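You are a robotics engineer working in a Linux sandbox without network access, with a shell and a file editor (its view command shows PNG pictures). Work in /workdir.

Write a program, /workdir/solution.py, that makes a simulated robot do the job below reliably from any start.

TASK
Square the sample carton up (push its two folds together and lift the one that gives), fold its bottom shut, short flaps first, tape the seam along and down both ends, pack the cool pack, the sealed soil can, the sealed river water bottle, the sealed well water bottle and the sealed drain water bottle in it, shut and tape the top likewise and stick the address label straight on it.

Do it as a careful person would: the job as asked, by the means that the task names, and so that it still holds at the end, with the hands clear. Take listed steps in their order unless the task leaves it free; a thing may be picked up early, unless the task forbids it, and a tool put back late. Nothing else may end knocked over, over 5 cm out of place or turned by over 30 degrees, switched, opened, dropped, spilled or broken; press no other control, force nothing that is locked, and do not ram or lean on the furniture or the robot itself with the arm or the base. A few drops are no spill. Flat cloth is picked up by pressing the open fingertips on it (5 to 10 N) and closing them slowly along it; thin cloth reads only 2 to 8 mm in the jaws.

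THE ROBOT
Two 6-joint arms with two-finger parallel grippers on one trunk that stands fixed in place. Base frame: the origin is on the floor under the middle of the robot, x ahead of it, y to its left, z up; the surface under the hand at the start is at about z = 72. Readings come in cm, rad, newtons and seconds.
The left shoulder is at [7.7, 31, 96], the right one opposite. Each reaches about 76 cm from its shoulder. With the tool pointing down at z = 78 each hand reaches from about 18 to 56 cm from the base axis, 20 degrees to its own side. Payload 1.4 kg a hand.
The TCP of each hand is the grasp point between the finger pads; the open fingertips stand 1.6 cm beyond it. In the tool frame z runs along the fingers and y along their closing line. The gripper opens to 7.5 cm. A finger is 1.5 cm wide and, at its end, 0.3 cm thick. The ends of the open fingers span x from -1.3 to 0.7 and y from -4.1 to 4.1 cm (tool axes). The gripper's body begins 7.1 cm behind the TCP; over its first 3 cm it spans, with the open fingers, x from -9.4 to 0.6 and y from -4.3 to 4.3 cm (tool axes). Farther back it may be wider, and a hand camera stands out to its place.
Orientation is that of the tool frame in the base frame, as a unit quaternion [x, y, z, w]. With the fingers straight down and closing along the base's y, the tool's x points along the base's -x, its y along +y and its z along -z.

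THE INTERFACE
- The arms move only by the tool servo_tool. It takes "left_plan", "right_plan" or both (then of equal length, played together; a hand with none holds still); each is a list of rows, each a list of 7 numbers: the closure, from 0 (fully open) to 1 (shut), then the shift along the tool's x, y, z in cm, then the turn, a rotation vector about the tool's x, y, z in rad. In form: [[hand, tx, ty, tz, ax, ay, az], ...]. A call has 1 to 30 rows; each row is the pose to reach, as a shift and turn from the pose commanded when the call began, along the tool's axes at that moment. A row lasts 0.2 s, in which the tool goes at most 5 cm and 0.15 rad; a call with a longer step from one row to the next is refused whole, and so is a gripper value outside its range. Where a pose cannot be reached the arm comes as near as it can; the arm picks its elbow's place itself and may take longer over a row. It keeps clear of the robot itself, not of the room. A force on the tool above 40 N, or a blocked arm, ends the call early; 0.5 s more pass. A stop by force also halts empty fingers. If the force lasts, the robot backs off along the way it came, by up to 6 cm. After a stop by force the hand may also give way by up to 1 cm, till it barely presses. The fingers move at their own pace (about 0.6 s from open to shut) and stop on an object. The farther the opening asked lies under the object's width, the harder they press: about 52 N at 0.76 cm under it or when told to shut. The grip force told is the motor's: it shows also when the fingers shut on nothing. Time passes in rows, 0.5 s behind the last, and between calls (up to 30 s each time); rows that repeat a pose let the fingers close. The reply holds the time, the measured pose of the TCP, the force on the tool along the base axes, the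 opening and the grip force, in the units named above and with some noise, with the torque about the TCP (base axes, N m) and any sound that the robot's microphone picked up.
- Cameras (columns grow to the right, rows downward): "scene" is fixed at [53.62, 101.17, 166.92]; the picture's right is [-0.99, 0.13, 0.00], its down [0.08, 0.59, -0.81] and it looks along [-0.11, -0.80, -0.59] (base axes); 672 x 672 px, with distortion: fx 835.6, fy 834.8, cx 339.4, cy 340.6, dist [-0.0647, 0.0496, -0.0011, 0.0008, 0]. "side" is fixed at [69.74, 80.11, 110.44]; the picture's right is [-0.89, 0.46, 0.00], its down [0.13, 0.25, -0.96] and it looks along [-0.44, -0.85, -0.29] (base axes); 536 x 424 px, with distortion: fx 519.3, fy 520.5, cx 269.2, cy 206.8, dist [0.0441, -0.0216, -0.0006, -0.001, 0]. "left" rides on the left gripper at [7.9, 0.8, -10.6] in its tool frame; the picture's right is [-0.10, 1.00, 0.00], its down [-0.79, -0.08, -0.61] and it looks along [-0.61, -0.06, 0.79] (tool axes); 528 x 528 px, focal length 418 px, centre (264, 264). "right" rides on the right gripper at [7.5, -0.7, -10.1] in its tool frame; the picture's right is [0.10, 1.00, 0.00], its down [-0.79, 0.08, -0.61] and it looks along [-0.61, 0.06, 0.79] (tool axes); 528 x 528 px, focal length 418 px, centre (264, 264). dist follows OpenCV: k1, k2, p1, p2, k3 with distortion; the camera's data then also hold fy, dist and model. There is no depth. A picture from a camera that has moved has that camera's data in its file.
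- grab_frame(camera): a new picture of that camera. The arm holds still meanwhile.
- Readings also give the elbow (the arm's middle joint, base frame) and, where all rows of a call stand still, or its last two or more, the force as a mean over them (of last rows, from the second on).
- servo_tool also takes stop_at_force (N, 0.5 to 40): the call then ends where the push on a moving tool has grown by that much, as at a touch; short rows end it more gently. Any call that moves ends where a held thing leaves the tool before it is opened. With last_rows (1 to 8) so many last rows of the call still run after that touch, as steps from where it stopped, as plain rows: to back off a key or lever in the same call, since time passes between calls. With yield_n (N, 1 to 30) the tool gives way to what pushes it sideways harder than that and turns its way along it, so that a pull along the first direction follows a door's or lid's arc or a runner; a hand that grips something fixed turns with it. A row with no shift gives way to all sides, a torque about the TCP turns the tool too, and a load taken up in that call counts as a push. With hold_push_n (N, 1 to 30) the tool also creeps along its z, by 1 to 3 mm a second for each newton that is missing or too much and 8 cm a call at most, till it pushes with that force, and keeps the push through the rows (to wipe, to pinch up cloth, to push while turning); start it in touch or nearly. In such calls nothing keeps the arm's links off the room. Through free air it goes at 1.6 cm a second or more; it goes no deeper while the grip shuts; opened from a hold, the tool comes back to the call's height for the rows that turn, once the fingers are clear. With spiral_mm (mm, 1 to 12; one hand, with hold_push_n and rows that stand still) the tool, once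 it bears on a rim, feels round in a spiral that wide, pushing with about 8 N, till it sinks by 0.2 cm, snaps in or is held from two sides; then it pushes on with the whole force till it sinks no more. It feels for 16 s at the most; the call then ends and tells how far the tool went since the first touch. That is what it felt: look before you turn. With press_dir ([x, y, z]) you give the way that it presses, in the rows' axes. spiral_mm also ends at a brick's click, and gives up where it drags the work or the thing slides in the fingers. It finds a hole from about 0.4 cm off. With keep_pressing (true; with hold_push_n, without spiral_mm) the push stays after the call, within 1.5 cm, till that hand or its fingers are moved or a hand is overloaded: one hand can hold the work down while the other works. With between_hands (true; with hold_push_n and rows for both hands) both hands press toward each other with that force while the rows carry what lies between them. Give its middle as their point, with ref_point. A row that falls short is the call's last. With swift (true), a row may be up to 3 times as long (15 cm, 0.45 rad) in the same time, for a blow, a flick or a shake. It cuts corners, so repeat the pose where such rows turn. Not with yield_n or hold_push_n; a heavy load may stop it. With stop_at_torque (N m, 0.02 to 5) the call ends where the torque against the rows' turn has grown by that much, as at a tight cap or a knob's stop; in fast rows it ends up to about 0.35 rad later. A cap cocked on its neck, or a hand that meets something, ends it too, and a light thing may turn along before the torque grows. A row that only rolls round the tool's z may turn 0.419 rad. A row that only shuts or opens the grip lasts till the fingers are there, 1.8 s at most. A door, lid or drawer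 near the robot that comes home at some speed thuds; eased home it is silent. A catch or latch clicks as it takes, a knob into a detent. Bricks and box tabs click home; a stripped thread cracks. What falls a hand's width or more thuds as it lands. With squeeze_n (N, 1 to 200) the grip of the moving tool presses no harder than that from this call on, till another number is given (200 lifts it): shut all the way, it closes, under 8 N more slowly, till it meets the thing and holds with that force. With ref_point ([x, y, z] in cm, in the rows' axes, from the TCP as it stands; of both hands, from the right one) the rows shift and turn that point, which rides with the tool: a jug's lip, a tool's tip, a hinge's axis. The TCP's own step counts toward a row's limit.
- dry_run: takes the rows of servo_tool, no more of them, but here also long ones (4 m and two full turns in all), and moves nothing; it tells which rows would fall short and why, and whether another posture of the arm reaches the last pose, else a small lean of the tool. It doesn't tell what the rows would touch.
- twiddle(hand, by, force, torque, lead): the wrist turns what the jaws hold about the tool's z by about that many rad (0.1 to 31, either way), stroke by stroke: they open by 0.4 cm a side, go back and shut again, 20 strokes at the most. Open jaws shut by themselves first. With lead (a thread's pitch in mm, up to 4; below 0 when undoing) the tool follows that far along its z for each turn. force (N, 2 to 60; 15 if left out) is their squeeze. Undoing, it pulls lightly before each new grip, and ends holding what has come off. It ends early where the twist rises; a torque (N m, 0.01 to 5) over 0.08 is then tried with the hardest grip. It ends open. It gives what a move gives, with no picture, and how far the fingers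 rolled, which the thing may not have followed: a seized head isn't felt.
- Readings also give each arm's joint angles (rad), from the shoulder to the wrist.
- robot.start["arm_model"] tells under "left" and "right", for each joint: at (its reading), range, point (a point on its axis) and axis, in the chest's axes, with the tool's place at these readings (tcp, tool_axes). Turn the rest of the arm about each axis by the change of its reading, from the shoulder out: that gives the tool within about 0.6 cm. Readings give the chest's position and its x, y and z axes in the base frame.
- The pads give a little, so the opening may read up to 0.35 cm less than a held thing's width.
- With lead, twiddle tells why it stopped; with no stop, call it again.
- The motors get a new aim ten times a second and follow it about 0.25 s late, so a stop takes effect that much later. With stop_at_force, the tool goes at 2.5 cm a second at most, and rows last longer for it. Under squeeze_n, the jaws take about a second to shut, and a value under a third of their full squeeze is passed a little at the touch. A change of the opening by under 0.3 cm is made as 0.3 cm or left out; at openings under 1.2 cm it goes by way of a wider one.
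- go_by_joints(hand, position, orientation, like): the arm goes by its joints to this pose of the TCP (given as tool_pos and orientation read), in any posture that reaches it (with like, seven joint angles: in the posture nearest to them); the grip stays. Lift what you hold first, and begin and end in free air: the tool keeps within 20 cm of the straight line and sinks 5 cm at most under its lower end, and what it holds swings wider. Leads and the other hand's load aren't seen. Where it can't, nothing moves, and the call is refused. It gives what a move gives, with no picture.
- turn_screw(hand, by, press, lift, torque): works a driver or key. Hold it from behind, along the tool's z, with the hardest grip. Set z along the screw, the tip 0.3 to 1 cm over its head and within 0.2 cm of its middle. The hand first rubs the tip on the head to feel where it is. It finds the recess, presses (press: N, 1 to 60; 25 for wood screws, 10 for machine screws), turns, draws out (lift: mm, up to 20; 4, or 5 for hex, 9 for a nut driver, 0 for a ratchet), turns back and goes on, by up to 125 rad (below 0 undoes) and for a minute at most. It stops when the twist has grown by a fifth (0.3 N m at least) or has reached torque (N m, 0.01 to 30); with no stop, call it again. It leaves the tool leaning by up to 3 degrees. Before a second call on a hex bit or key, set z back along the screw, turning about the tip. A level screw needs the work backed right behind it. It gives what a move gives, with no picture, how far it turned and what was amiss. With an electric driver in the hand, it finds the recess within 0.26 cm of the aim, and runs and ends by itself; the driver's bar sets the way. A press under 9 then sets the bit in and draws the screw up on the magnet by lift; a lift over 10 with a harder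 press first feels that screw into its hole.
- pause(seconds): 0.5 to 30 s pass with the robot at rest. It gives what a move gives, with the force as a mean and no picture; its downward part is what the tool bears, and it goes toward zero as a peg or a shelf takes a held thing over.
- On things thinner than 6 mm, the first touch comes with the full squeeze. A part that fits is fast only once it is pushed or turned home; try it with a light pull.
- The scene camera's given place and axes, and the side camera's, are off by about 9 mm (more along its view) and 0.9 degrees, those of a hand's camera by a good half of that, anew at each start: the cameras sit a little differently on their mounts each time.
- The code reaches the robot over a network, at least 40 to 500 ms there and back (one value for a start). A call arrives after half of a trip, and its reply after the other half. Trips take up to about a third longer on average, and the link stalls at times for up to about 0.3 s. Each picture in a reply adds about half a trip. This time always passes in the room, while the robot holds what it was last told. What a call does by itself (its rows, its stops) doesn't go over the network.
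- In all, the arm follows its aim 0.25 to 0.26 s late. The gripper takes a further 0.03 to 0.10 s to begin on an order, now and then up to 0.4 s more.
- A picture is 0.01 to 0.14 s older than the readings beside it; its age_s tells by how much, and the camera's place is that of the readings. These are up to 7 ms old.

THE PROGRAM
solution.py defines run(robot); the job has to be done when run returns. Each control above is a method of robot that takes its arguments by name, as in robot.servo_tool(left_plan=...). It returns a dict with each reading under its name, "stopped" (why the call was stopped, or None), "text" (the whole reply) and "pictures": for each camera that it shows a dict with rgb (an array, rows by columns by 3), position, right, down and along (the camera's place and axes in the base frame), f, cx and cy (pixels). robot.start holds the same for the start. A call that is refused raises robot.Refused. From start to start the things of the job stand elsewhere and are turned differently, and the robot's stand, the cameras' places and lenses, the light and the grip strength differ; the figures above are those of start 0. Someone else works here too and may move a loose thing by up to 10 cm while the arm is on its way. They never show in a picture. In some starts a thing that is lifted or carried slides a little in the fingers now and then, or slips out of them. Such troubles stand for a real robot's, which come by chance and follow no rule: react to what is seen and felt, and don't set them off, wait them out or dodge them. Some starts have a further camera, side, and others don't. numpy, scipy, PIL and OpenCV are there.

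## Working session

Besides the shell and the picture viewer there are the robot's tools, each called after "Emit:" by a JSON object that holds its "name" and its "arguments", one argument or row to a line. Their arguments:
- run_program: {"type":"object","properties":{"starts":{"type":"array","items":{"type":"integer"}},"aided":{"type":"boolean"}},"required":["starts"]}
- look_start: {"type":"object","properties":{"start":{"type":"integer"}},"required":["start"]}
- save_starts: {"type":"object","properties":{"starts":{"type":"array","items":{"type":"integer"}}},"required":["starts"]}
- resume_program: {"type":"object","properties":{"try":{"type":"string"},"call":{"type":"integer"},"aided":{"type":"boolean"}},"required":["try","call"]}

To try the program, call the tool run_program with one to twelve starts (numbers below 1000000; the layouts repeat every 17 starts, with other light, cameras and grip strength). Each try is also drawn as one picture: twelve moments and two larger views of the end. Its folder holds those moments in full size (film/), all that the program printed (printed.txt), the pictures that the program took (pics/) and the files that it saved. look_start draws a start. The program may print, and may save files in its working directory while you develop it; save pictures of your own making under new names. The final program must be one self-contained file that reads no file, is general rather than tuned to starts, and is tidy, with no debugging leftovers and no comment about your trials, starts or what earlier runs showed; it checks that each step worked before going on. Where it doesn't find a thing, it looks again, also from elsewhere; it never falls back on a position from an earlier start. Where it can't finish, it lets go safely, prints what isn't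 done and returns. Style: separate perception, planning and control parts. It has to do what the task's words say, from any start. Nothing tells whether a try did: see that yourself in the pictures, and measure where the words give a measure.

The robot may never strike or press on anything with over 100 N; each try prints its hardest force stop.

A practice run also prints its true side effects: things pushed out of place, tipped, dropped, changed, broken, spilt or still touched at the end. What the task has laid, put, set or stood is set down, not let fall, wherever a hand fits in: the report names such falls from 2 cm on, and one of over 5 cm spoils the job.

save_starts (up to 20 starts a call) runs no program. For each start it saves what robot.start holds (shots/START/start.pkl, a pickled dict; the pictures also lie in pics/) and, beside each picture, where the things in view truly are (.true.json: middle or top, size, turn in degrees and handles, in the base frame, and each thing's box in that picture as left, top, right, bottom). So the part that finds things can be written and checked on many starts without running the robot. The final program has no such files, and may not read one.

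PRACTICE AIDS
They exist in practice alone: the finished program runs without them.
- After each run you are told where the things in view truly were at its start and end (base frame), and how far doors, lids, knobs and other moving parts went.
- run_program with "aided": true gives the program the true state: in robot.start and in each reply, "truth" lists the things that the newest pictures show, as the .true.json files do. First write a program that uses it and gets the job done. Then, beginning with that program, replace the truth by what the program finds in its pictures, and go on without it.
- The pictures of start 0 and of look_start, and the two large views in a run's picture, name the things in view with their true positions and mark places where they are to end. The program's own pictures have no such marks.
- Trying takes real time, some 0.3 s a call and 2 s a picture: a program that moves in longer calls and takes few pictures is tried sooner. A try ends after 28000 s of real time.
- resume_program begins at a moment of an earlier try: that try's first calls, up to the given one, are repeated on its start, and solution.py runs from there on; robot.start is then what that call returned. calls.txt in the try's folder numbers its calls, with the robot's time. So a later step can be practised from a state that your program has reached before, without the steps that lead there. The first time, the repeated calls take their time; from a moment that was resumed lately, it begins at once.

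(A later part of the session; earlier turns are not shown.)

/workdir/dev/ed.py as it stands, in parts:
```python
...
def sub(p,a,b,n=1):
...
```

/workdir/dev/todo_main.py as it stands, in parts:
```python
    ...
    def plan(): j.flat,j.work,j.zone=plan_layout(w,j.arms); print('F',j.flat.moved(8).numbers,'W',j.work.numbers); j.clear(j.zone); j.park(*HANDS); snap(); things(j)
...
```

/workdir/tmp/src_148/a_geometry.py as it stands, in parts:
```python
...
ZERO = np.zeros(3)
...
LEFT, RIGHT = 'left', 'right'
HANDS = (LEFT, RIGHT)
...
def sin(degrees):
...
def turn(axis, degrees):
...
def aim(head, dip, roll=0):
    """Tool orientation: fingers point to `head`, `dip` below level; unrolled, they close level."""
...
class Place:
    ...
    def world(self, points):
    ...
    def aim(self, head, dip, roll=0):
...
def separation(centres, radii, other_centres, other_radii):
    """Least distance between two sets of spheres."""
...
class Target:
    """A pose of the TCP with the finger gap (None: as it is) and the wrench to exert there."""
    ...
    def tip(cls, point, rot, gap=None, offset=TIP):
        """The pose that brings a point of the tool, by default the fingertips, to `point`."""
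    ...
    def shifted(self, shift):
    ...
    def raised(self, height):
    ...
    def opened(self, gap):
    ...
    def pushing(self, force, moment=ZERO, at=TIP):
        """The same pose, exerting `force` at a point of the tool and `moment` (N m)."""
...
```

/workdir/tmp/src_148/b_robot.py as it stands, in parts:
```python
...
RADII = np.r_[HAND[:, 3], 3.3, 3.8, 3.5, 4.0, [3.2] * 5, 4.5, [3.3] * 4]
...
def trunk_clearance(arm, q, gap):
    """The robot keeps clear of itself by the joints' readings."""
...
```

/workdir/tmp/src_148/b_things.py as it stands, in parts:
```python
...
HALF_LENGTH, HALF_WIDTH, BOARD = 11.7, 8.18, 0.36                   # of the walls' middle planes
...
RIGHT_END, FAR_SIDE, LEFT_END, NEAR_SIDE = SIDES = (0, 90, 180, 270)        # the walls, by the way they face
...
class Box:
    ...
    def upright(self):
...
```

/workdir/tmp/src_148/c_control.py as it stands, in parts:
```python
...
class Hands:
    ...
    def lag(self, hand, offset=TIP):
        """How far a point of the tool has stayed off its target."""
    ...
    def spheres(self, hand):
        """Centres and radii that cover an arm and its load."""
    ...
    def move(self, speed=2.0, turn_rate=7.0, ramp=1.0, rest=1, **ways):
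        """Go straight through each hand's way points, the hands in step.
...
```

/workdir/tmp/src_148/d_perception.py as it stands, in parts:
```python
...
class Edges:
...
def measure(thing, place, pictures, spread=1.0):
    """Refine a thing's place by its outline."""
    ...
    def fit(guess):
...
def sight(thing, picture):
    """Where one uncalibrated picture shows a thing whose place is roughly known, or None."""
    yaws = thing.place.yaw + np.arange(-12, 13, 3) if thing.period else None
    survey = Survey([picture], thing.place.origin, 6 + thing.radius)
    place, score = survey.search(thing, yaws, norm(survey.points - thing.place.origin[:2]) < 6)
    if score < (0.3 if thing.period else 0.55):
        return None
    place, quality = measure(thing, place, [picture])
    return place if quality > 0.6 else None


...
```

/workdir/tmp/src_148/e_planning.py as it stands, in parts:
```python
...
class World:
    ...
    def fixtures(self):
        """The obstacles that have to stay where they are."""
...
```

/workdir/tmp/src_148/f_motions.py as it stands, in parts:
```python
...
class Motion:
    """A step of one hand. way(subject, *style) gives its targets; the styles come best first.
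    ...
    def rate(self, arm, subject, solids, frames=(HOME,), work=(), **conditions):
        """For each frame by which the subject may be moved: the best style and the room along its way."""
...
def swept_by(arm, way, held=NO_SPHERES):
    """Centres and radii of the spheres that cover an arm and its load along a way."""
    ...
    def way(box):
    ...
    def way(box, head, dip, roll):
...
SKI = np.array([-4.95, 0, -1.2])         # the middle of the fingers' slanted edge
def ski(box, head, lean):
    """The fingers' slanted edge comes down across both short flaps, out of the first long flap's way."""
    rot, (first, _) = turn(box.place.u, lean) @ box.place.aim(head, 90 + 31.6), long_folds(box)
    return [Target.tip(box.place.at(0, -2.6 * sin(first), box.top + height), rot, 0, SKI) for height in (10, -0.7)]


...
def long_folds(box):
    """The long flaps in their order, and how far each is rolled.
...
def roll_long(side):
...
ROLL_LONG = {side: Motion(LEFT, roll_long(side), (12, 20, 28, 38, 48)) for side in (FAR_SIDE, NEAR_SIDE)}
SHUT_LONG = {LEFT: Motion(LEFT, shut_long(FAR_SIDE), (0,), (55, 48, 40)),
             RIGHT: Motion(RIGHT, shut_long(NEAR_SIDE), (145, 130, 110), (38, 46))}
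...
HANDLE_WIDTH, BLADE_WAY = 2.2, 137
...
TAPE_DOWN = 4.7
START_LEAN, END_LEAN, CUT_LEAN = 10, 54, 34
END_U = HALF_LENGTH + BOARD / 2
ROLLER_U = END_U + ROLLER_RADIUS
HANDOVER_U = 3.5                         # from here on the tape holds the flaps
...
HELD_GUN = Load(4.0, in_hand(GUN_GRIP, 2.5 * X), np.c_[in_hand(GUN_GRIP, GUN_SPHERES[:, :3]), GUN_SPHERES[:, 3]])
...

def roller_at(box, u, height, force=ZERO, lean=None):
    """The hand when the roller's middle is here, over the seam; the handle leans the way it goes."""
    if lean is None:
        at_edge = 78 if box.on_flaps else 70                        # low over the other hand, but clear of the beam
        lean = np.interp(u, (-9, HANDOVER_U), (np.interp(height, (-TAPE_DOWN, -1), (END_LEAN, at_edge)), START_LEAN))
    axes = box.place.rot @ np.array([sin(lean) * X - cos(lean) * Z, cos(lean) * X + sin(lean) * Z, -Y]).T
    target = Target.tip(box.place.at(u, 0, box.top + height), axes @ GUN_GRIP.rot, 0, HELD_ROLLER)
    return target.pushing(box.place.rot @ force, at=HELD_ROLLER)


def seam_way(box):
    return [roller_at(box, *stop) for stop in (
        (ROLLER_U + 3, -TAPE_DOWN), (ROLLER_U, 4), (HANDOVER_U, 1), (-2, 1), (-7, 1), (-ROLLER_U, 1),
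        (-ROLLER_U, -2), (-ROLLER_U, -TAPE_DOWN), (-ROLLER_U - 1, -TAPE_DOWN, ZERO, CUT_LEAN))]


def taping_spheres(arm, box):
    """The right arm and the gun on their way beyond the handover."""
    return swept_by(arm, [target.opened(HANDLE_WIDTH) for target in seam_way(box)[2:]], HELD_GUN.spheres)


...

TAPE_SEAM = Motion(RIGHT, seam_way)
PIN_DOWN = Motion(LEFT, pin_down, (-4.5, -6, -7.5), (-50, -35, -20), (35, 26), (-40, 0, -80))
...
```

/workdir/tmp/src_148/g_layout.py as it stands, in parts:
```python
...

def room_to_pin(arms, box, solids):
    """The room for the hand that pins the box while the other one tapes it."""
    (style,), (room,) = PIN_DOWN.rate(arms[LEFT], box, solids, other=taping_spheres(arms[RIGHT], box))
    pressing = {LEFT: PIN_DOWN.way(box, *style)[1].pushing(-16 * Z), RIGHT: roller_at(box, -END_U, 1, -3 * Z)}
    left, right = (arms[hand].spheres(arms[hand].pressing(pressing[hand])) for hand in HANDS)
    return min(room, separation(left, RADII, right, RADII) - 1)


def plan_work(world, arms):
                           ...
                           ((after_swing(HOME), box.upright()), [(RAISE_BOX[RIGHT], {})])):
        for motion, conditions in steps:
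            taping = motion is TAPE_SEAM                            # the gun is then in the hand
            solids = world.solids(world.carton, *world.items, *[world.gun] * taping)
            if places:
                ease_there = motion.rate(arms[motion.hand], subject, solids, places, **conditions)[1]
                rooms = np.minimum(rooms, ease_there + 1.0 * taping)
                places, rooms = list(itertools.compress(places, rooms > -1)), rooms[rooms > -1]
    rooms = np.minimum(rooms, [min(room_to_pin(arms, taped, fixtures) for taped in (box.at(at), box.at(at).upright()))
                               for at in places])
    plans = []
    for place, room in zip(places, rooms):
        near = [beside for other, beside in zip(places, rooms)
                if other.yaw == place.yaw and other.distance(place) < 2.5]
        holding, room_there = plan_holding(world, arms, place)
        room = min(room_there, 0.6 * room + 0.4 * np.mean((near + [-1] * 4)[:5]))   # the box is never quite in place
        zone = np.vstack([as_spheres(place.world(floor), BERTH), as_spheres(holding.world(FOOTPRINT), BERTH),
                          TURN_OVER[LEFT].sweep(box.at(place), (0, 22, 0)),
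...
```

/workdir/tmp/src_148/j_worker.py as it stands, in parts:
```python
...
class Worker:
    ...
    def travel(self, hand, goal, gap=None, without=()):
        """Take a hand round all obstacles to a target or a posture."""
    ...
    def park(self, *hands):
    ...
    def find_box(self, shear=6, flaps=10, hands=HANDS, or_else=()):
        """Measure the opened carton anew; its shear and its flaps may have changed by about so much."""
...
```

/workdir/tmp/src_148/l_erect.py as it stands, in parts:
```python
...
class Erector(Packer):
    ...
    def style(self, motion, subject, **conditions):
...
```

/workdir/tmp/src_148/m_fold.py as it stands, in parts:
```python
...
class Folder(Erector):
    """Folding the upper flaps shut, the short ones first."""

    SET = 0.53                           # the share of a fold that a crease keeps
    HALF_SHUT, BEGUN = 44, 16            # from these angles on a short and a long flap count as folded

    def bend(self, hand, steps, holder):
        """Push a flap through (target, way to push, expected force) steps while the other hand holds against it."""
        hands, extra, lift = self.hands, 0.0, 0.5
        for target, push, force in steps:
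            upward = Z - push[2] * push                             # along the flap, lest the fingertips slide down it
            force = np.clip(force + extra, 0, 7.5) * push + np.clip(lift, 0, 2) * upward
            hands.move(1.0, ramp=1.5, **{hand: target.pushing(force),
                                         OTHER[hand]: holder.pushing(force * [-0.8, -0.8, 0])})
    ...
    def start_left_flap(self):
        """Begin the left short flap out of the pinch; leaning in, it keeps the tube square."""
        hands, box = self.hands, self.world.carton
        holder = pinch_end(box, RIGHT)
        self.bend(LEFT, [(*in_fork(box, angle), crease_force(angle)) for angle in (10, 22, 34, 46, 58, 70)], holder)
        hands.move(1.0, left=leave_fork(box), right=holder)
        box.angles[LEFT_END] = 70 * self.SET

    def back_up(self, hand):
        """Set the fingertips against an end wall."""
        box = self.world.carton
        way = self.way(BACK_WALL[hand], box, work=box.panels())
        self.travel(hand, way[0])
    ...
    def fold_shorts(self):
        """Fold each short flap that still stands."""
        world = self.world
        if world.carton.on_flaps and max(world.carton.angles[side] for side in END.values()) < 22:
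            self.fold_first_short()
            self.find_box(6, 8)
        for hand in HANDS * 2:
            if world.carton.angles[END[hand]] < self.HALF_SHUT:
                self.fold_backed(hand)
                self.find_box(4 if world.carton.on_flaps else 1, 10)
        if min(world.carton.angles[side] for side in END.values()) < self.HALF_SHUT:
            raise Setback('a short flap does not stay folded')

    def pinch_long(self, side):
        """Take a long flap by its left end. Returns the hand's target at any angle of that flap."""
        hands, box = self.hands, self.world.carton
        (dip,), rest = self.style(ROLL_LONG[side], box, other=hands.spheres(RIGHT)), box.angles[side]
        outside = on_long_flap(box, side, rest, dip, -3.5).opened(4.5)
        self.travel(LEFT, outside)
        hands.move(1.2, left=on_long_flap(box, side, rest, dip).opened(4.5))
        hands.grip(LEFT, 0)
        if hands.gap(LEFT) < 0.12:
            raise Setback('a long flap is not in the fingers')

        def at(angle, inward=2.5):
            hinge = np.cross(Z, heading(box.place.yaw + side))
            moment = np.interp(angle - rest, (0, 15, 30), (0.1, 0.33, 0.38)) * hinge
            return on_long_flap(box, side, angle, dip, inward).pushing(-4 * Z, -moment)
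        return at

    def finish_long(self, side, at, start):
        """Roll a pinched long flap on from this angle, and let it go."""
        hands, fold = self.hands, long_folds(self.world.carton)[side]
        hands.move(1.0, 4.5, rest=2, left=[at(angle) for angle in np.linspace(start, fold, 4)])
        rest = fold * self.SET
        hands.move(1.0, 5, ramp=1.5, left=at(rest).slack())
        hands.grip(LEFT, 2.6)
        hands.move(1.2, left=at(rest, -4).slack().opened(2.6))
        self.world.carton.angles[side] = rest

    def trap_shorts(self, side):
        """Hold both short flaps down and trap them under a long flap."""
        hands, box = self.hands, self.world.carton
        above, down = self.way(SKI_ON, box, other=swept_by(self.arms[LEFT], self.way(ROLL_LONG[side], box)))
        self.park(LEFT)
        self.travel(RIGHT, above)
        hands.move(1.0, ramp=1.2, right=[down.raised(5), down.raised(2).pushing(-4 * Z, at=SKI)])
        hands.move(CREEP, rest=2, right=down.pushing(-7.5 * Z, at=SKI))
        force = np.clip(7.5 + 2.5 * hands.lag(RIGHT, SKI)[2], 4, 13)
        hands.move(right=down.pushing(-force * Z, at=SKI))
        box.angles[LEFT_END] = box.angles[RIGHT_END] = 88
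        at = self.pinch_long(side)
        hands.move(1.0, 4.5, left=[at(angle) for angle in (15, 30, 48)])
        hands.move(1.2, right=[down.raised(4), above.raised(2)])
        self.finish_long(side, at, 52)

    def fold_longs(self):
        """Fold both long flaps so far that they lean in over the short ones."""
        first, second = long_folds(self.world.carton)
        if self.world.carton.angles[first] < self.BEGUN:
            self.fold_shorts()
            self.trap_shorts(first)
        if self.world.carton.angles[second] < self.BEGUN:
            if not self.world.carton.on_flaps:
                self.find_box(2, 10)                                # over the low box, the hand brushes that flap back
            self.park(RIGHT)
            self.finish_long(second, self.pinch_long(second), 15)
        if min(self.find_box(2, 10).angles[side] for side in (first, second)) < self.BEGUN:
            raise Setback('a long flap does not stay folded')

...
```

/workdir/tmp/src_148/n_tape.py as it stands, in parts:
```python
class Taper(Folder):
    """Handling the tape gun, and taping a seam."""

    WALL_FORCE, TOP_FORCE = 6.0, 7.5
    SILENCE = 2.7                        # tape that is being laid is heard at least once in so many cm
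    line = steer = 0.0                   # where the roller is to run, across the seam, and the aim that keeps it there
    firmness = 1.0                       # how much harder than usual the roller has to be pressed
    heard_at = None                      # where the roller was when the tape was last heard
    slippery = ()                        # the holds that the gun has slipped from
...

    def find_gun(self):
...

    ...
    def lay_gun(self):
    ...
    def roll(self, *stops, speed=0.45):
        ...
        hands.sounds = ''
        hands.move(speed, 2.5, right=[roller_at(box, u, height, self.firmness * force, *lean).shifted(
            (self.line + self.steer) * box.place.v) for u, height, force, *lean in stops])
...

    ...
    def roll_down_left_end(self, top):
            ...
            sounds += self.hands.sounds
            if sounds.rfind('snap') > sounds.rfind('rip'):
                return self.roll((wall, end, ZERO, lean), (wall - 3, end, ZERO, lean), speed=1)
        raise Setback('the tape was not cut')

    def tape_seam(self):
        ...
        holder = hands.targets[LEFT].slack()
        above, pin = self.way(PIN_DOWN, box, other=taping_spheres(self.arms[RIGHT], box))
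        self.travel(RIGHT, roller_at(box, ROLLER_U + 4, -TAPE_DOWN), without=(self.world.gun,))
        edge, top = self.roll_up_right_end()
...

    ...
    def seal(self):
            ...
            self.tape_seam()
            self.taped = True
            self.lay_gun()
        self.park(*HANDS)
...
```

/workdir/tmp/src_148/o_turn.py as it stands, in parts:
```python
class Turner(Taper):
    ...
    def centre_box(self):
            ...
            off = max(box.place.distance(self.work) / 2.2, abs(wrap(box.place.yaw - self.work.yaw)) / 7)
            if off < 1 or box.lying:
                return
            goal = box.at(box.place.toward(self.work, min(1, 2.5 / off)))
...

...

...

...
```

View /workdir/tmp/z.png

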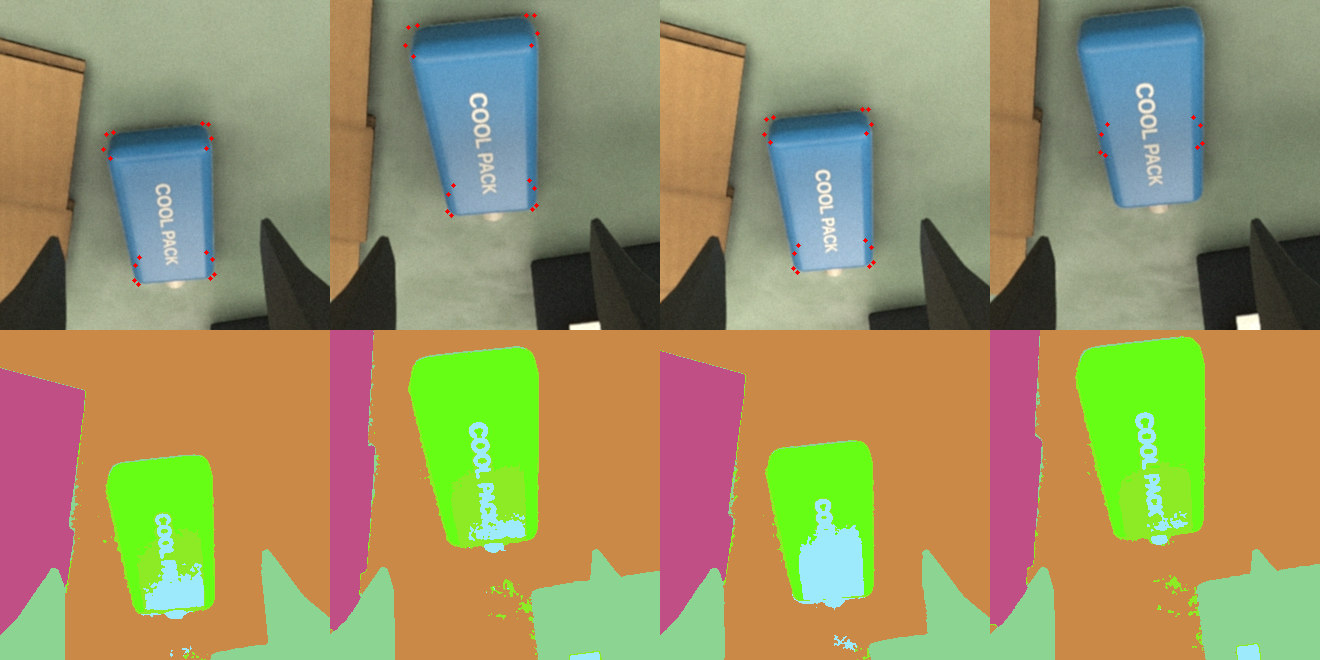

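```bash
cd /workdir/dev; python3 - <<'EOF'
from ed import *
sub('d_',"""    place, quality = measure(thing, place, [picture])
    return place if quality > 0.6 else None""","""    fits = [measure(thing, start, [picture]) for start in (place, thing.place)]     # a sheen may mislead the search
    place, quality = max(fits, key=lambda fit: fit[1])
    return place if quality > 0.6 else None""")

# ---- long flaps
sub('f_','''    """The fingers' slanted edge comes down across both short flaps, out of the first long flap's way."""
    rot, (first, _) = turn(box.place.u, lean) @ box.place.aim(head, 90 + 31.6), long_folds(box)
    return [Target.tip(box.place.at(0, -2.6 * sin(first), box.top + height), rot, 0, SKI) for height in (10, -0.7)]''',
'''    """The fingers' slanted edge comes down across both short flaps, out of the way of the long flap that is next."""
    rot, (first, _) = turn(box.place.u, lean) @ box.place.aim(head, 90 + 31.6), long_folds(box)
    aside = (-2.6 if box.angles[first] < BEGUN else 1.3) * sin(first)
    return [Target.tip(box.place.at(0, aside, box.top + height), rot, 0, SKI) for height in (10, -0.7)]''')
sub('f_',"""SHUT_LONG = {LEFT""","""ROLL_FIRST = Motion(LEFT, roll_long(FAR_SIDE), (12, 20, 28, 38), awkward=lambda dip: dip > 20)   # spares the near flap
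SHUT_LONG = {LEFT""")
sub('m_',"""    HALF_SHUT, BEGUN = 44, 16            # from these angles on a short and a long flap count as folded
""","""    wedged = False                       # a long flap has jammed against the short ones
""")
sub('m_',"self.HALF_SHUT","HALF_SHUT",2)
sub('m_',"self.BEGUN","BEGUN",3)
sub('m_',"""        (dip,), rest = self.style(ROLL_LONG[side], box, other=hands.spheres(RIGHT)), box.angles[side]
""","""        motion = ROLL_FIRST if box.on_flaps and side == FAR_SIDE else ROLL_LONG[side]
        (dip,), rest = self.style(motion, box, other=hands.spheres(RIGHT)), box.angles[side]
""")
sub('m_',"""        hands, fold = self.hands, long_folds(self.world.carton)[side]
        hands.move(1.0, 4.5, rest=2, left=[at(angle) for angle in np.linspace(start, fold, 4)])
        rest = fold * self.SET
""","""        hands, box = self.hands, self.world.carton
        fold = long_folds(box)[side]
        angles, rest = np.linspace(start, fold, 5), fold * self.SET
        for stretch in np.array_split(angles, 4 if box.on_flaps else 1):
            hands.move(1.0, 4.5, rest=2, left=[at(angle) for angle in stretch])
            rise = hands.lag(LEFT)[2]
            if box.on_flaps and rise > 2.4:                         # the empty box is turning with the flap
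                self.wedged, rest = True, max(0, rest - fold + stretch[-1] - math.degrees(rise / (2 * HALF_WIDTH)))
                break
""")
sub('m_',"""        hands.move(1.0, 4.5, left=[at(angle) for angle in (15, 30, 48)])
        hands.move(1.2, right=[down.raised(4), above.raised(2)])
        self.finish_long(side, at, 52)
""","""        trapped = 48 if box.angles[(side + 180) % 360] < BEGUN else 38
        hands.move(1.0, 4.5, left=[at(angle) for angle in (15, 30, trapped)])
        hands.move(1.2, right=[down.raised(4), above.raised(2)])
        self.finish_long(side, at, trapped + 4)
""")
sub('m_',"""        if self.world.carton.angles[second] < BEGUN:
            if not self.world.carton.on_flaps:
                self.find_box(2, 10)                                # over the low box, the hand brushes that flap back
            self.park(RIGHT)
            self.finish_long(second, self.pinch_long(second), 15)
""","""            self.find_box(2, 10)                                    # the hand may have brushed the other flap back
        if self.world.carton.angles[second] < BEGUN:
            if self.wedged and self.world.carton.on_flaps:
                self.trap_shorts(second)
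            else:
                self.park(RIGHT)
                self.finish_long(second, self.pinch_long(second), 15)
""")

# ---- taping
sub('f_','''def roller_at(box, u, height, force=ZERO, lean=None):
    """The hand when the roller's middle is here, over the seam; the handle leans the way it goes."""
    if lean is None:
        at_edge = 78 if box.on_flaps else 70                        # low over the other hand, but clear of the beam
        lean = np.interp(u, (-9, HANDOVER_U), (np.interp(height, (-TAPE_DOWN, -1), (END_LEAN, at_edge)), START_LEAN))
''','''def edge_leans(box):
    """How far the handle may lean at the left edge: low is clear of the other arm, high of the trunk."""
    return (78, 70, 62, 55) if box.on_flaps else (70, 62, 55)


def roller_at(box, at_edge, u, height, force=ZERO, lean=None):
    """The hand when the roller's middle is here, over the seam; the handle leans the way it goes."""
    if lean is None:
        lean = np.interp(u, (-9, HANDOVER_U), (np.interp(height, (-TAPE_DOWN, -1), (END_LEAN, at_edge)), START_LEAN))
''')
sub('f_',"""def seam_way(box):
    return [roller_at(box, *stop) for stop in (""","""def seam_way(box, at_edge):
    return [roller_at(box, at_edge, *stop) for stop in (""")
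sub('f_','''def taping_spheres(arm, box):
    """The right arm and the gun on their way beyond the handover."""
    return swept_by(arm, [target.opened(HANDLE_WIDTH) for target in seam_way(box)[2:]], HELD_GUN.spheres)''',
'''def taping_spheres(arm, box, at_edge):
    """The right arm and the gun on their way beyond the handover."""
    return swept_by(arm, [target.opened(HANDLE_WIDTH) for target in seam_way(box, at_edge)[2:]], HELD_GUN.spheres)''')
sub('f_',"TAPE_SEAM = Motion(RIGHT, seam_way)","TAPE_SEAM = Motion(RIGHT, lambda box: seam_way(box, edge_leans(box)[0]))")
sub('g_layout','''def room_to_pin(arms, box, solids):
    """The room for the hand that pins the box while the other one tapes it."""
    (style,), (room,) = PIN_DOWN.rate(arms[LEFT], box, solids, other=taping_spheres(arms[RIGHT], box))
    pressing = {LEFT: PIN_DOWN.way(box, *style)[1].pushing(-16 * Z), RIGHT: roller_at(box, -END_U, 1, -3 * Z)}
    left, right = (arms[hand].spheres(arms[hand].pressing(pressing[hand])) for hand in HANDS)
    return min(room, separation(left, RADII, right, RADII) - 1)
''','''def room_to_pin(arms, box, solids, at_edge):
    """The room for the hand that pins the box while the other one tapes it."""
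    (style,), (room,) = PIN_DOWN.rate(arms[LEFT], box, solids, other=taping_spheres(arms[RIGHT], box, at_edge))
    pressing = {LEFT: PIN_DOWN.way(box, *style)[1].pushing(-16 * Z), RIGHT: roller_at(box, at_edge, -END_U, 1, -3 * Z)}
    left, right = (arms[hand].spheres(arms[hand].pressing(pressing[hand])) for hand in HANDS)
    return min(room, separation(left, RADII, right, RADII) - 1)


def plan_taping(arms, box, solids):
    """The gun's lean at the left edge of the box as it stands, and the room that both arms then have."""
    arm, plans = arms[RIGHT], []
    for at_edge in edge_leans(box):
        ends = [roller_at(box, at_edge, *stop) for stop in ((-ROLLER_U, 1, -2 * Z), (-ROLLER_U, -2, 6 * X),
                                                            (-ROLLER_U - 3, -TAPE_DOWN, ZERO, CUT_LEAN))]
        to_trunk = trunk_clearance(arm, np.array([arm.pressing(target) for target in ends]), HANDLE_WIDTH).min()
        plans.append((at_edge, min(to_trunk - 1.2, room_to_pin(arms, box, solids, at_edge))))
    return max(plans, key=lambda plan: min(plan[1], 0.8) + plan[0] / 100)
''')
sub('g_layout',"""    rooms = np.minimum(rooms, [min(room_to_pin(arms, taped, fixtures) for taped in (box.at(at), box.at(at).upright()))
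                               for at in places])""","""    for taped in (box, box.upright()):
        rooms = np.minimum(rooms, [room_to_pin(arms, taped.at(at), fixtures, edge_leans(taped)[0]) for at in places])""")
sub('n_',"""        hands.move(speed, 2.5, right=[roller_at(box, u, height, self.firmness * force, *lean).shifted(""",
"""        hands.move(speed, 2.5, right=[roller_at(box, self.at_edge, u, height, self.firmness * force, *lean).shifted(""")
sub('n_',"""    heard_at = None  ""","""    at_edge = None                       # how far the gun is to lean at the left edge
    heard_at = None  """)
sub('n_',"""        above, pin = self.way(PIN_DOWN, box, other=taping_spheres(self.arms[RIGHT], box))
        self.travel(RIGHT, roller_at(box, ROLLER_U + 4, -TAPE_DOWN), without=(self.world.gun,))""",
"""        self.at_edge, _ = plan_taping(self.arms, box, self.world.fixtures())
        above, pin = self.way(PIN_DOWN, box, other=taping_spheres(self.arms[RIGHT], box, self.at_edge))
        self.travel(RIGHT, roller_at(box, self.at_edge, ROLLER_U + 4, -TAPE_DOWN), without=(self.world.gun,))""")
sub('n_',"""            if sounds.rfind('snap') > sounds.rfind('rip'):
                return""","""            if sounds.rfind('snap') > sounds.rfind('rip'):
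                self.taped = True
                return""")
sub('n_',"""            self.taped = True
            self.lay_gun()""","""            self.lay_gun()""")
sub('o_',"""            if off < 1 or box.lying:
                return""","""            if box.lying or off < 0.4 or off < 1 and plan_taping(self.arms, box, self.world.fixtures())[1] > 0:
                return""")
EOF
grep -n "HALF_WIDTH\|HALF_LENGTH *[=,].*=" ../src/b_things.py | head -3; grep -n "^# ----\|^SKI" ../src/f_motions.py; grep -n "def upright" -B12 -A6 ../src/b_things.py;  grep -n "def way\|def rating" -A4 ../src/l_erect.py
```

```text
191:HALF_LENGTH, HALF_WIDTH, BOARD = 11.7, 8.18, 0.36                   # of the walls' middle planes
258:        a, b, panels = HALF_LENGTH * X, HALF_WIDTH * heading(self.shear), []
265:            panels.append(panel(-LONG_HINGE * Z, a, Z, Y, -HALF_WIDTH, HALF_WIDTH))
1:# ---- the hands' motions
198:SKI = np.array([-4.95, 0, -1.2])         # the middle of the fingers' slanted edge
244:SKI_ON = Motion(RIGHT, ski, (0, 180), (0, 8, 15))
241-    def like(self, numbers):
242-        box = Box(Place(*numbers[:3]), numbers[3], self.lying, self.on_flaps)
243-        box.angles = dict(zip(SIDES, numbers[4:]))
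244-        return box
245-
246-    def at(self, place=None, shear=None, angles=None):
247-        return self.like([*(place or self.place).numbers, shear or self.shear, *(angles or self.angles.values())])
248-
249-    def sprung(self):
250-        """The shut box as it would be if one long flap or both had sprung up again."""
251-        return [self.at(angles=[87, far, 87, near]) for far, near in ((32, 90), (90, 38), (44, 44))]
252-
253:    def upright(self):
254-        return Box(self.place, self.shear, on_flaps=False)
255-
256-    def panels(self):
257-        """The walls, with the lower flaps, and the upper flaps."""
258-        a, b, panels = HALF_LENGTH * X, HALF_WIDTH * heading(self.shear), []
259-        for side, middle, along in zip(SIDES, (a, b, -a, -b), (b, -a, -b, a)):
8:    def rating(self, motion, subject, **conditions):
9-        """The best style for a motion among the things as they stand, and the room that it leaves."""
10-        solids = self.world.solids(self.world.carton)
11-        (style,), (room,) = motion.rate(self.arms[motion.hand], subject, solids, **conditions)
12-        return style, room
--
20:    def way(self, motion, subject, **conditions):
21-        return motion.way(subject, *self.style(motion, subject, **conditions))
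22-
23-    def slide_flat(self, goal):
24-        """Slide the flat carton to a place under a fingertip of each hand."""
```

```bash
cd /workdir; grep -n "HALF_SHUT\|BEGUN" src/*.py; grep -n "^SKI\b\|^SKI =" src/f_motions.py; grep -n "FAR_SIDE\s*[,=]\|NEAR_SIDE\s*[,=]" src/*.py | head; cat dev/todo.py
```

```text
src/f_motions.py:204:    aside = (-2.6 if box.angles[first] < BEGUN else 1.3) * sin(first)
src/m_fold.py:88:            if world.carton.angles[END[hand]] < HALF_SHUT:
src/m_fold.py:91:        if min(world.carton.angles[side] for side in END.values()) < HALF_SHUT:
src/m_fold.py:140:        trapped = 48 if box.angles[(side + 180) % 360] < BEGUN else 38
src/m_fold.py:148:        if self.world.carton.angles[first] < BEGUN:
src/m_fold.py:152:        if self.world.carton.angles[second] < BEGUN:
src/m_fold.py:158:        if min(self.find_box(2, 10).angles[side] for side in (first, second)) < BEGUN:
198:SKI = np.array([-4.95, 0, -1.2])         # the middle of the fingers' slanted edge
src/b_things.py:209:RIGHT_END, FAR_SIDE, LEFT_END, NEAR_SIDE = SIDES = (0, 90, 180, 270)        # the walls, by the way they face
src/f_motions.py:245:ROLL_LONG = {side: Motion(LEFT, roll_long(side), (12, 20, 28, 38, 48)) for side in (FAR_SIDE, NEAR_SIDE)}
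src/m_fold.py:163:        hands, box, sides = self.hands, self.world.carton, {LEFT: FAR_SIDE, RIGHT: NEAR_SIDE}
from devrun import *
STOP=11
def things(j): print('   off',*[f'{t.name[:5]}{off(t)}' for t in j.world.things() if isinstance(t,Thing) and norm(np.nan_to_num(off(t))*[1,1,.2])>1.3])
_step,_fb,_find,_let=Job.take_step,Worker.find_box,Worker.find,Job.let_go
def take_step(j,name,step):
    S.watch=2<=j.steps_done<=11 and j.steps_done!=8; t=time.process_time()
    ok=_step(j,name,step)
    if j.steps_done==1 and ok: print('F',j.flat_place.moved(8).numbers,'W',j.work.numbers,'gun',j.world.gun.place.numbers,j.world.gun_home.numbers)
    if j.steps_done in (6,11) and ok: ends(j)
    if j.steps_done==12: print(j.hold)
    if j.steps_done==13: snap(); print(S.truth['address label'],j.world.carton.numbers)
    things(j); j.steps_done+=ok; checkpoint(f'{j.steps_done} {name} {"" if ok else "FAILED"} cpu={time.process_time()-t:.0f}'); j.steps_done-=ok
    if j.steps_done+1==STOP: raise Done
    return ok
def ends(j):
    b=j.world.carton; out=[]
    for hand,s in ((RIGHT,1),(LEFT,-1)):
        arm=j.arms[hand]; c=b.place.at(s*END_U,0,b.top-4); n=s*b.place.u
        q,seen,eyes=sample_views(arm,j.eyes.mount(hand),c[None],(18,30),j.world.solids(),j.hands.spheres(OTHER[hand]),3000)
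        x,y,_=np.moveaxis(image_points(arm,j.eyes.mount(hand),q,c[None]),-1,0)
        sc=unit(eyes-c)@n-3*((abs(x[:,0])>.4)|(y[:,0]<-.4)|(y[:,0]>-.1))
        j.travel(hand,q[sc.argmax()],FULL_GAP); p=j.eyes.take(hand); rgb=S.reply['pictures'][hand]['rgb']; j.park(hand)
        vv,hh=np.meshgrid(np.arange(-9,9,.05),np.arange(1,-11,-.05)); P=b.place.world(np.dstack([0*vv+s*END_U,s*vv,b.top+hh]))
        px=p.project(P); px=(px[0] if isinstance(px,tuple) else px).astype(np.float32)
        im=cv2.remap(np.ascontiguousarray(rgb[...,::-1]),px[...,0],px[...,1],cv2.INTER_LINEAR)
        for d in range(0,11): cv2.line(im,(0,20+20*d),(25 if d%5==0 else 12,20+20*d),(0,255,255),1)
        out.append(im)
    cv2.imwrite(f'ends{j.steps_done+1}.png',np.hstack(out))
def find_box(j,*a,**k):
    try: return _fb(j,*a,**k)
    finally:
        try: boxerr()
        except Exception as e: print('   box ?',e)
def find(j,t,*a,**k):
    try: return _find(j,t,*a,**k)
    finally: print('   find',t.name,t.place.numbers,'err',off(t),S.score)
_ic,_lb=sol.is_clear,sol.locate_box
def is_clear(*a): S.score=np.round(a,2).tolist(); return _ic(*a)
def locate_box(*a,**k): r=_lb(*a,**k); S.score=round(float(r[1]),2); return r
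sol.is_clear,sol.locate_box=is_clear,locate_box
_check=Worker.check_things
def check_things(j):
    before={t.name:t.place for t in j.world.loose()}; _check(j)
    for t in j.world.loose():
        if t.place.distance(before[t.name])>1: print('MOVED',t.name,t.place.numbers-before[t.name].numbers,getattr(t,'lying',''))
Worker.check_things=check_things
def let_go(j): snap(); return _let(j)
Job.take_step,Worker.find_box,Worker.find,Job.let_go=take_step,find_box,find,let_go
def main(j):
    w=j.world
    if os.path.exists('/workdir/dev/once.py'): exec(open('/workdir/dev/once.py').read(),{**globals(),'j':j,'w':w,'hands':j.hands})
    j.run()
```

```bash
cd /workdir; diff -r tmp/src_148 src | head -400
```

```text
diff -r tmp/src_148/d_perception.py src/d_perception.py
449c449,450
<     place, quality = measure(thing, place, [picture])
---
>     fits = [measure(thing, start, [picture]) for start in (place, thing.place)]     # a sheen may mislead the search
>     place, quality = max(fits, key=lambda fit: fit[1])
diff -r tmp/src_148/f_motions.py src/f_motions.py
202c202
<     """The fingers' slanted edge comes down across both short flaps, out of the first long flap's way."""
---
>     """The fingers' slanted edge comes down across both short flaps, out of the way of the long flap that is next."""
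204c204,205
<     return [Target.tip(box.place.at(0, -2.6 * sin(first), box.top + height), rot, 0, SKI) for height in (10, -0.7)]
---
>     aside = (-2.6 if box.angles[first] < BEGUN else 1.3) * sin(first)
>     return [Target.tip(box.place.at(0, aside, box.top + height), rot, 0, SKI) for height in (10, -0.7)]
244a246
> ROLL_FIRST = Motion(LEFT, roll_long(FAR_SIDE), (12, 20, 28, 38), awkward=lambda dip: dip > 20)   # spares the near flap
294c296,301
< def roller_at(box, u, height, force=ZERO, lean=None):
---
> def edge_leans(box):
>     """How far the handle may lean at the left edge: low is clear of the other arm, high of the trunk."""
>     return (78, 70, 62, 55) if box.on_flaps else (70, 62, 55)
> 
> 
> def roller_at(box, at_edge, u, height, force=ZERO, lean=None):
297d303
<         at_edge = 78 if box.on_flaps else 70                        # low over the other hand, but clear of the beam
304,305c310,311
< def seam_way(box):
<     return [roller_at(box, *stop) for stop in (
---
> def seam_way(box, at_edge):
>     return [roller_at(box, at_edge, *stop) for stop in (
310c316
< def taping_spheres(arm, box):
---
> def taping_spheres(arm, box, at_edge):
312c318
<     return swept_by(arm, [target.opened(HANDLE_WIDTH) for target in seam_way(box)[2:]], HELD_GUN.spheres)
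---
>     return swept_by(arm, [target.opened(HANDLE_WIDTH) for target in seam_way(box, at_edge)[2:]], HELD_GUN.spheres)
319c325
< TAPE_SEAM = Motion(RIGHT, seam_way)
---
> TAPE_SEAM = Motion(RIGHT, lambda box: seam_way(box, edge_leans(box)[0]))
diff -r tmp/src_148/g_layout.py src/g_layout.py
46c46
< def room_to_pin(arms, box, solids):
---
> def room_to_pin(arms, box, solids, at_edge):
48,49c48,49
<     (style,), (room,) = PIN_DOWN.rate(arms[LEFT], box, solids, other=taping_spheres(arms[RIGHT], box))
<     pressing = {LEFT: PIN_DOWN.way(box, *style)[1].pushing(-16 * Z), RIGHT: roller_at(box, -END_U, 1, -3 * Z)}
---
>     (style,), (room,) = PIN_DOWN.rate(arms[LEFT], box, solids, other=taping_spheres(arms[RIGHT], box, at_edge))
>     pressing = {LEFT: PIN_DOWN.way(box, *style)[1].pushing(-16 * Z), RIGHT: roller_at(box, at_edge, -END_U, 1, -3 * Z)}
53a54,64
> def plan_taping(arms, box, solids):
>     """The gun's lean at the left edge of the box as it stands, and the room that both arms then have."""
>     arm, plans = arms[RIGHT], []
>     for at_edge in edge_leans(box):
>         ends = [roller_at(box, at_edge, *stop) for stop in ((-ROLLER_U, 1, -2 * Z), (-ROLLER_U, -2, 6 * X),
>                                                             (-ROLLER_U - 3, -TAPE_DOWN, ZERO, CUT_LEAN))]
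>         to_trunk = trunk_clearance(arm, np.array([arm.pressing(target) for target in ends]), HANDLE_WIDTH).min()
>         plans.append((at_edge, min(to_trunk - 1.2, room_to_pin(arms, box, solids, at_edge))))
>     return max(plans, key=lambda plan: min(plan[1], 0.8) + plan[0] / 100)
> 
> 
72,73c83,84
<     rooms = np.minimum(rooms, [min(room_to_pin(arms, taped, fixtures) for taped in (box.at(at), box.at(at).upright()))
<                                for at in places])
---
>     for taped in (box, box.upright()):
>         rooms = np.minimum(rooms, [room_to_pin(arms, taped.at(at), fixtures, edge_leans(taped)[0]) for at in places])
diff -r tmp/src_148/m_fold.py src/m_fold.py
17c17
<     HALF_SHUT, BEGUN = 44, 16            # from these angles on a short and a long flap count as folded
---
>     wedged = False                       # a long flap has jammed against the short ones
88c88
<             if world.carton.angles[END[hand]] < self.HALF_SHUT:
---
>             if world.carton.angles[END[hand]] < HALF_SHUT:
91c91
<         if min(world.carton.angles[side] for side in END.values()) < self.HALF_SHUT:
---
>         if min(world.carton.angles[side] for side in END.values()) < HALF_SHUT:
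97c97,98
<         (dip,), rest = self.style(ROLL_LONG[side], box, other=hands.spheres(RIGHT)), box.angles[side]
---
>         motion = ROLL_FIRST if box.on_flaps and side == FAR_SIDE else ROLL_LONG[side]
>         (dip,), rest = self.style(motion, box, other=hands.spheres(RIGHT)), box.angles[side]
113,115c114,122
<         hands, fold = self.hands, long_folds(self.world.carton)[side]
<         hands.move(1.0, 4.5, rest=2, left=[at(angle) for angle in np.linspace(start, fold, 4)])
<         rest = fold * self.SET
---
>         hands, box = self.hands, self.world.carton
>         fold = long_folds(box)[side]
>         angles, rest = np.linspace(start, fold, 5), fold * self.SET
>         for stretch in np.array_split(angles, 4 if box.on_flaps else 1):
>             hands.move(1.0, 4.5, rest=2, left=[at(angle) for angle in stretch])
>             rise = hands.lag(LEFT)[2]
>             if box.on_flaps and rise > 2.4:                         # the empty box is turning with the flap
>                 self.wedged, rest = True, max(0, rest - fold + stretch[-1] - math.degrees(rise / (2 * HALF_WIDTH)))
>                 break
133c140,141
<         hands.move(1.0, 4.5, left=[at(angle) for angle in (15, 30, 48)])
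---
>         trapped = 48 if box.angles[(side + 180) % 360] < BEGUN else 38
>         hands.move(1.0, 4.5, left=[at(angle) for angle in (15, 30, trapped)])
135c143
<         self.finish_long(side, at, 52)
---
>         self.finish_long(side, at, trapped + 4)
140c148
<         if self.world.carton.angles[first] < self.BEGUN:
---
>         if self.world.carton.angles[first] < BEGUN:
143,148c151,158
<         if self.world.carton.angles[second] < self.BEGUN:
<             if not self.world.carton.on_flaps:
<                 self.find_box(2, 10)                                # over the low box, the hand brushes that flap back
<             self.park(RIGHT)
<             self.finish_long(second, self.pinch_long(second), 15)
<         if min(self.find_box(2, 10).angles[side] for side in (first, second)) < self.BEGUN:
---
>             self.find_box(2, 10)                                    # the hand may have brushed the other flap back
>         if self.world.carton.angles[second] < BEGUN:
>             if self.wedged and self.world.carton.on_flaps:
>                 self.trap_shorts(second)
>             else:
>                 self.park(RIGHT)
>                 self.finish_long(second, self.pinch_long(second), 15)
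>         if min(self.find_box(2, 10).angles[side] for side in (first, second)) < BEGUN:
diff -r tmp/src_148/n_tape.py src/n_tape.py
9a10
>     at_edge = None                       # how far the gun is to lean at the left edge
106c107
<         hands.move(speed, 2.5, right=[roller_at(box, u, height, self.firmness * force, *lean).shifted(
---
>         hands.move(speed, 2.5, right=[roller_at(box, self.at_edge, u, height, self.firmness * force, *lean).shifted(
175a177
>                 self.taped = True
183,184c185,187
<         above, pin = self.way(PIN_DOWN, box, other=taping_spheres(self.arms[RIGHT], box))
<         self.travel(RIGHT, roller_at(box, ROLLER_U + 4, -TAPE_DOWN), without=(self.world.gun,))
---
>         self.at_edge, _ = plan_taping(self.arms, box, self.world.fixtures())
>         above, pin = self.way(PIN_DOWN, box, other=taping_spheres(self.arms[RIGHT], box, self.at_edge))
>         self.travel(RIGHT, roller_at(box, self.at_edge, ROLLER_U + 4, -TAPE_DOWN), without=(self.world.gun,))
217d219
<             self.taped = True
diff -r tmp/src_148/o_turn.py src/o_turn.py
63c63
<             if off < 1 or box.lying:
---
>             if box.lying or off < 0.4 or off < 1 and plan_taping(self.arms, box, self.world.fixtures())[1] > 0:
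```

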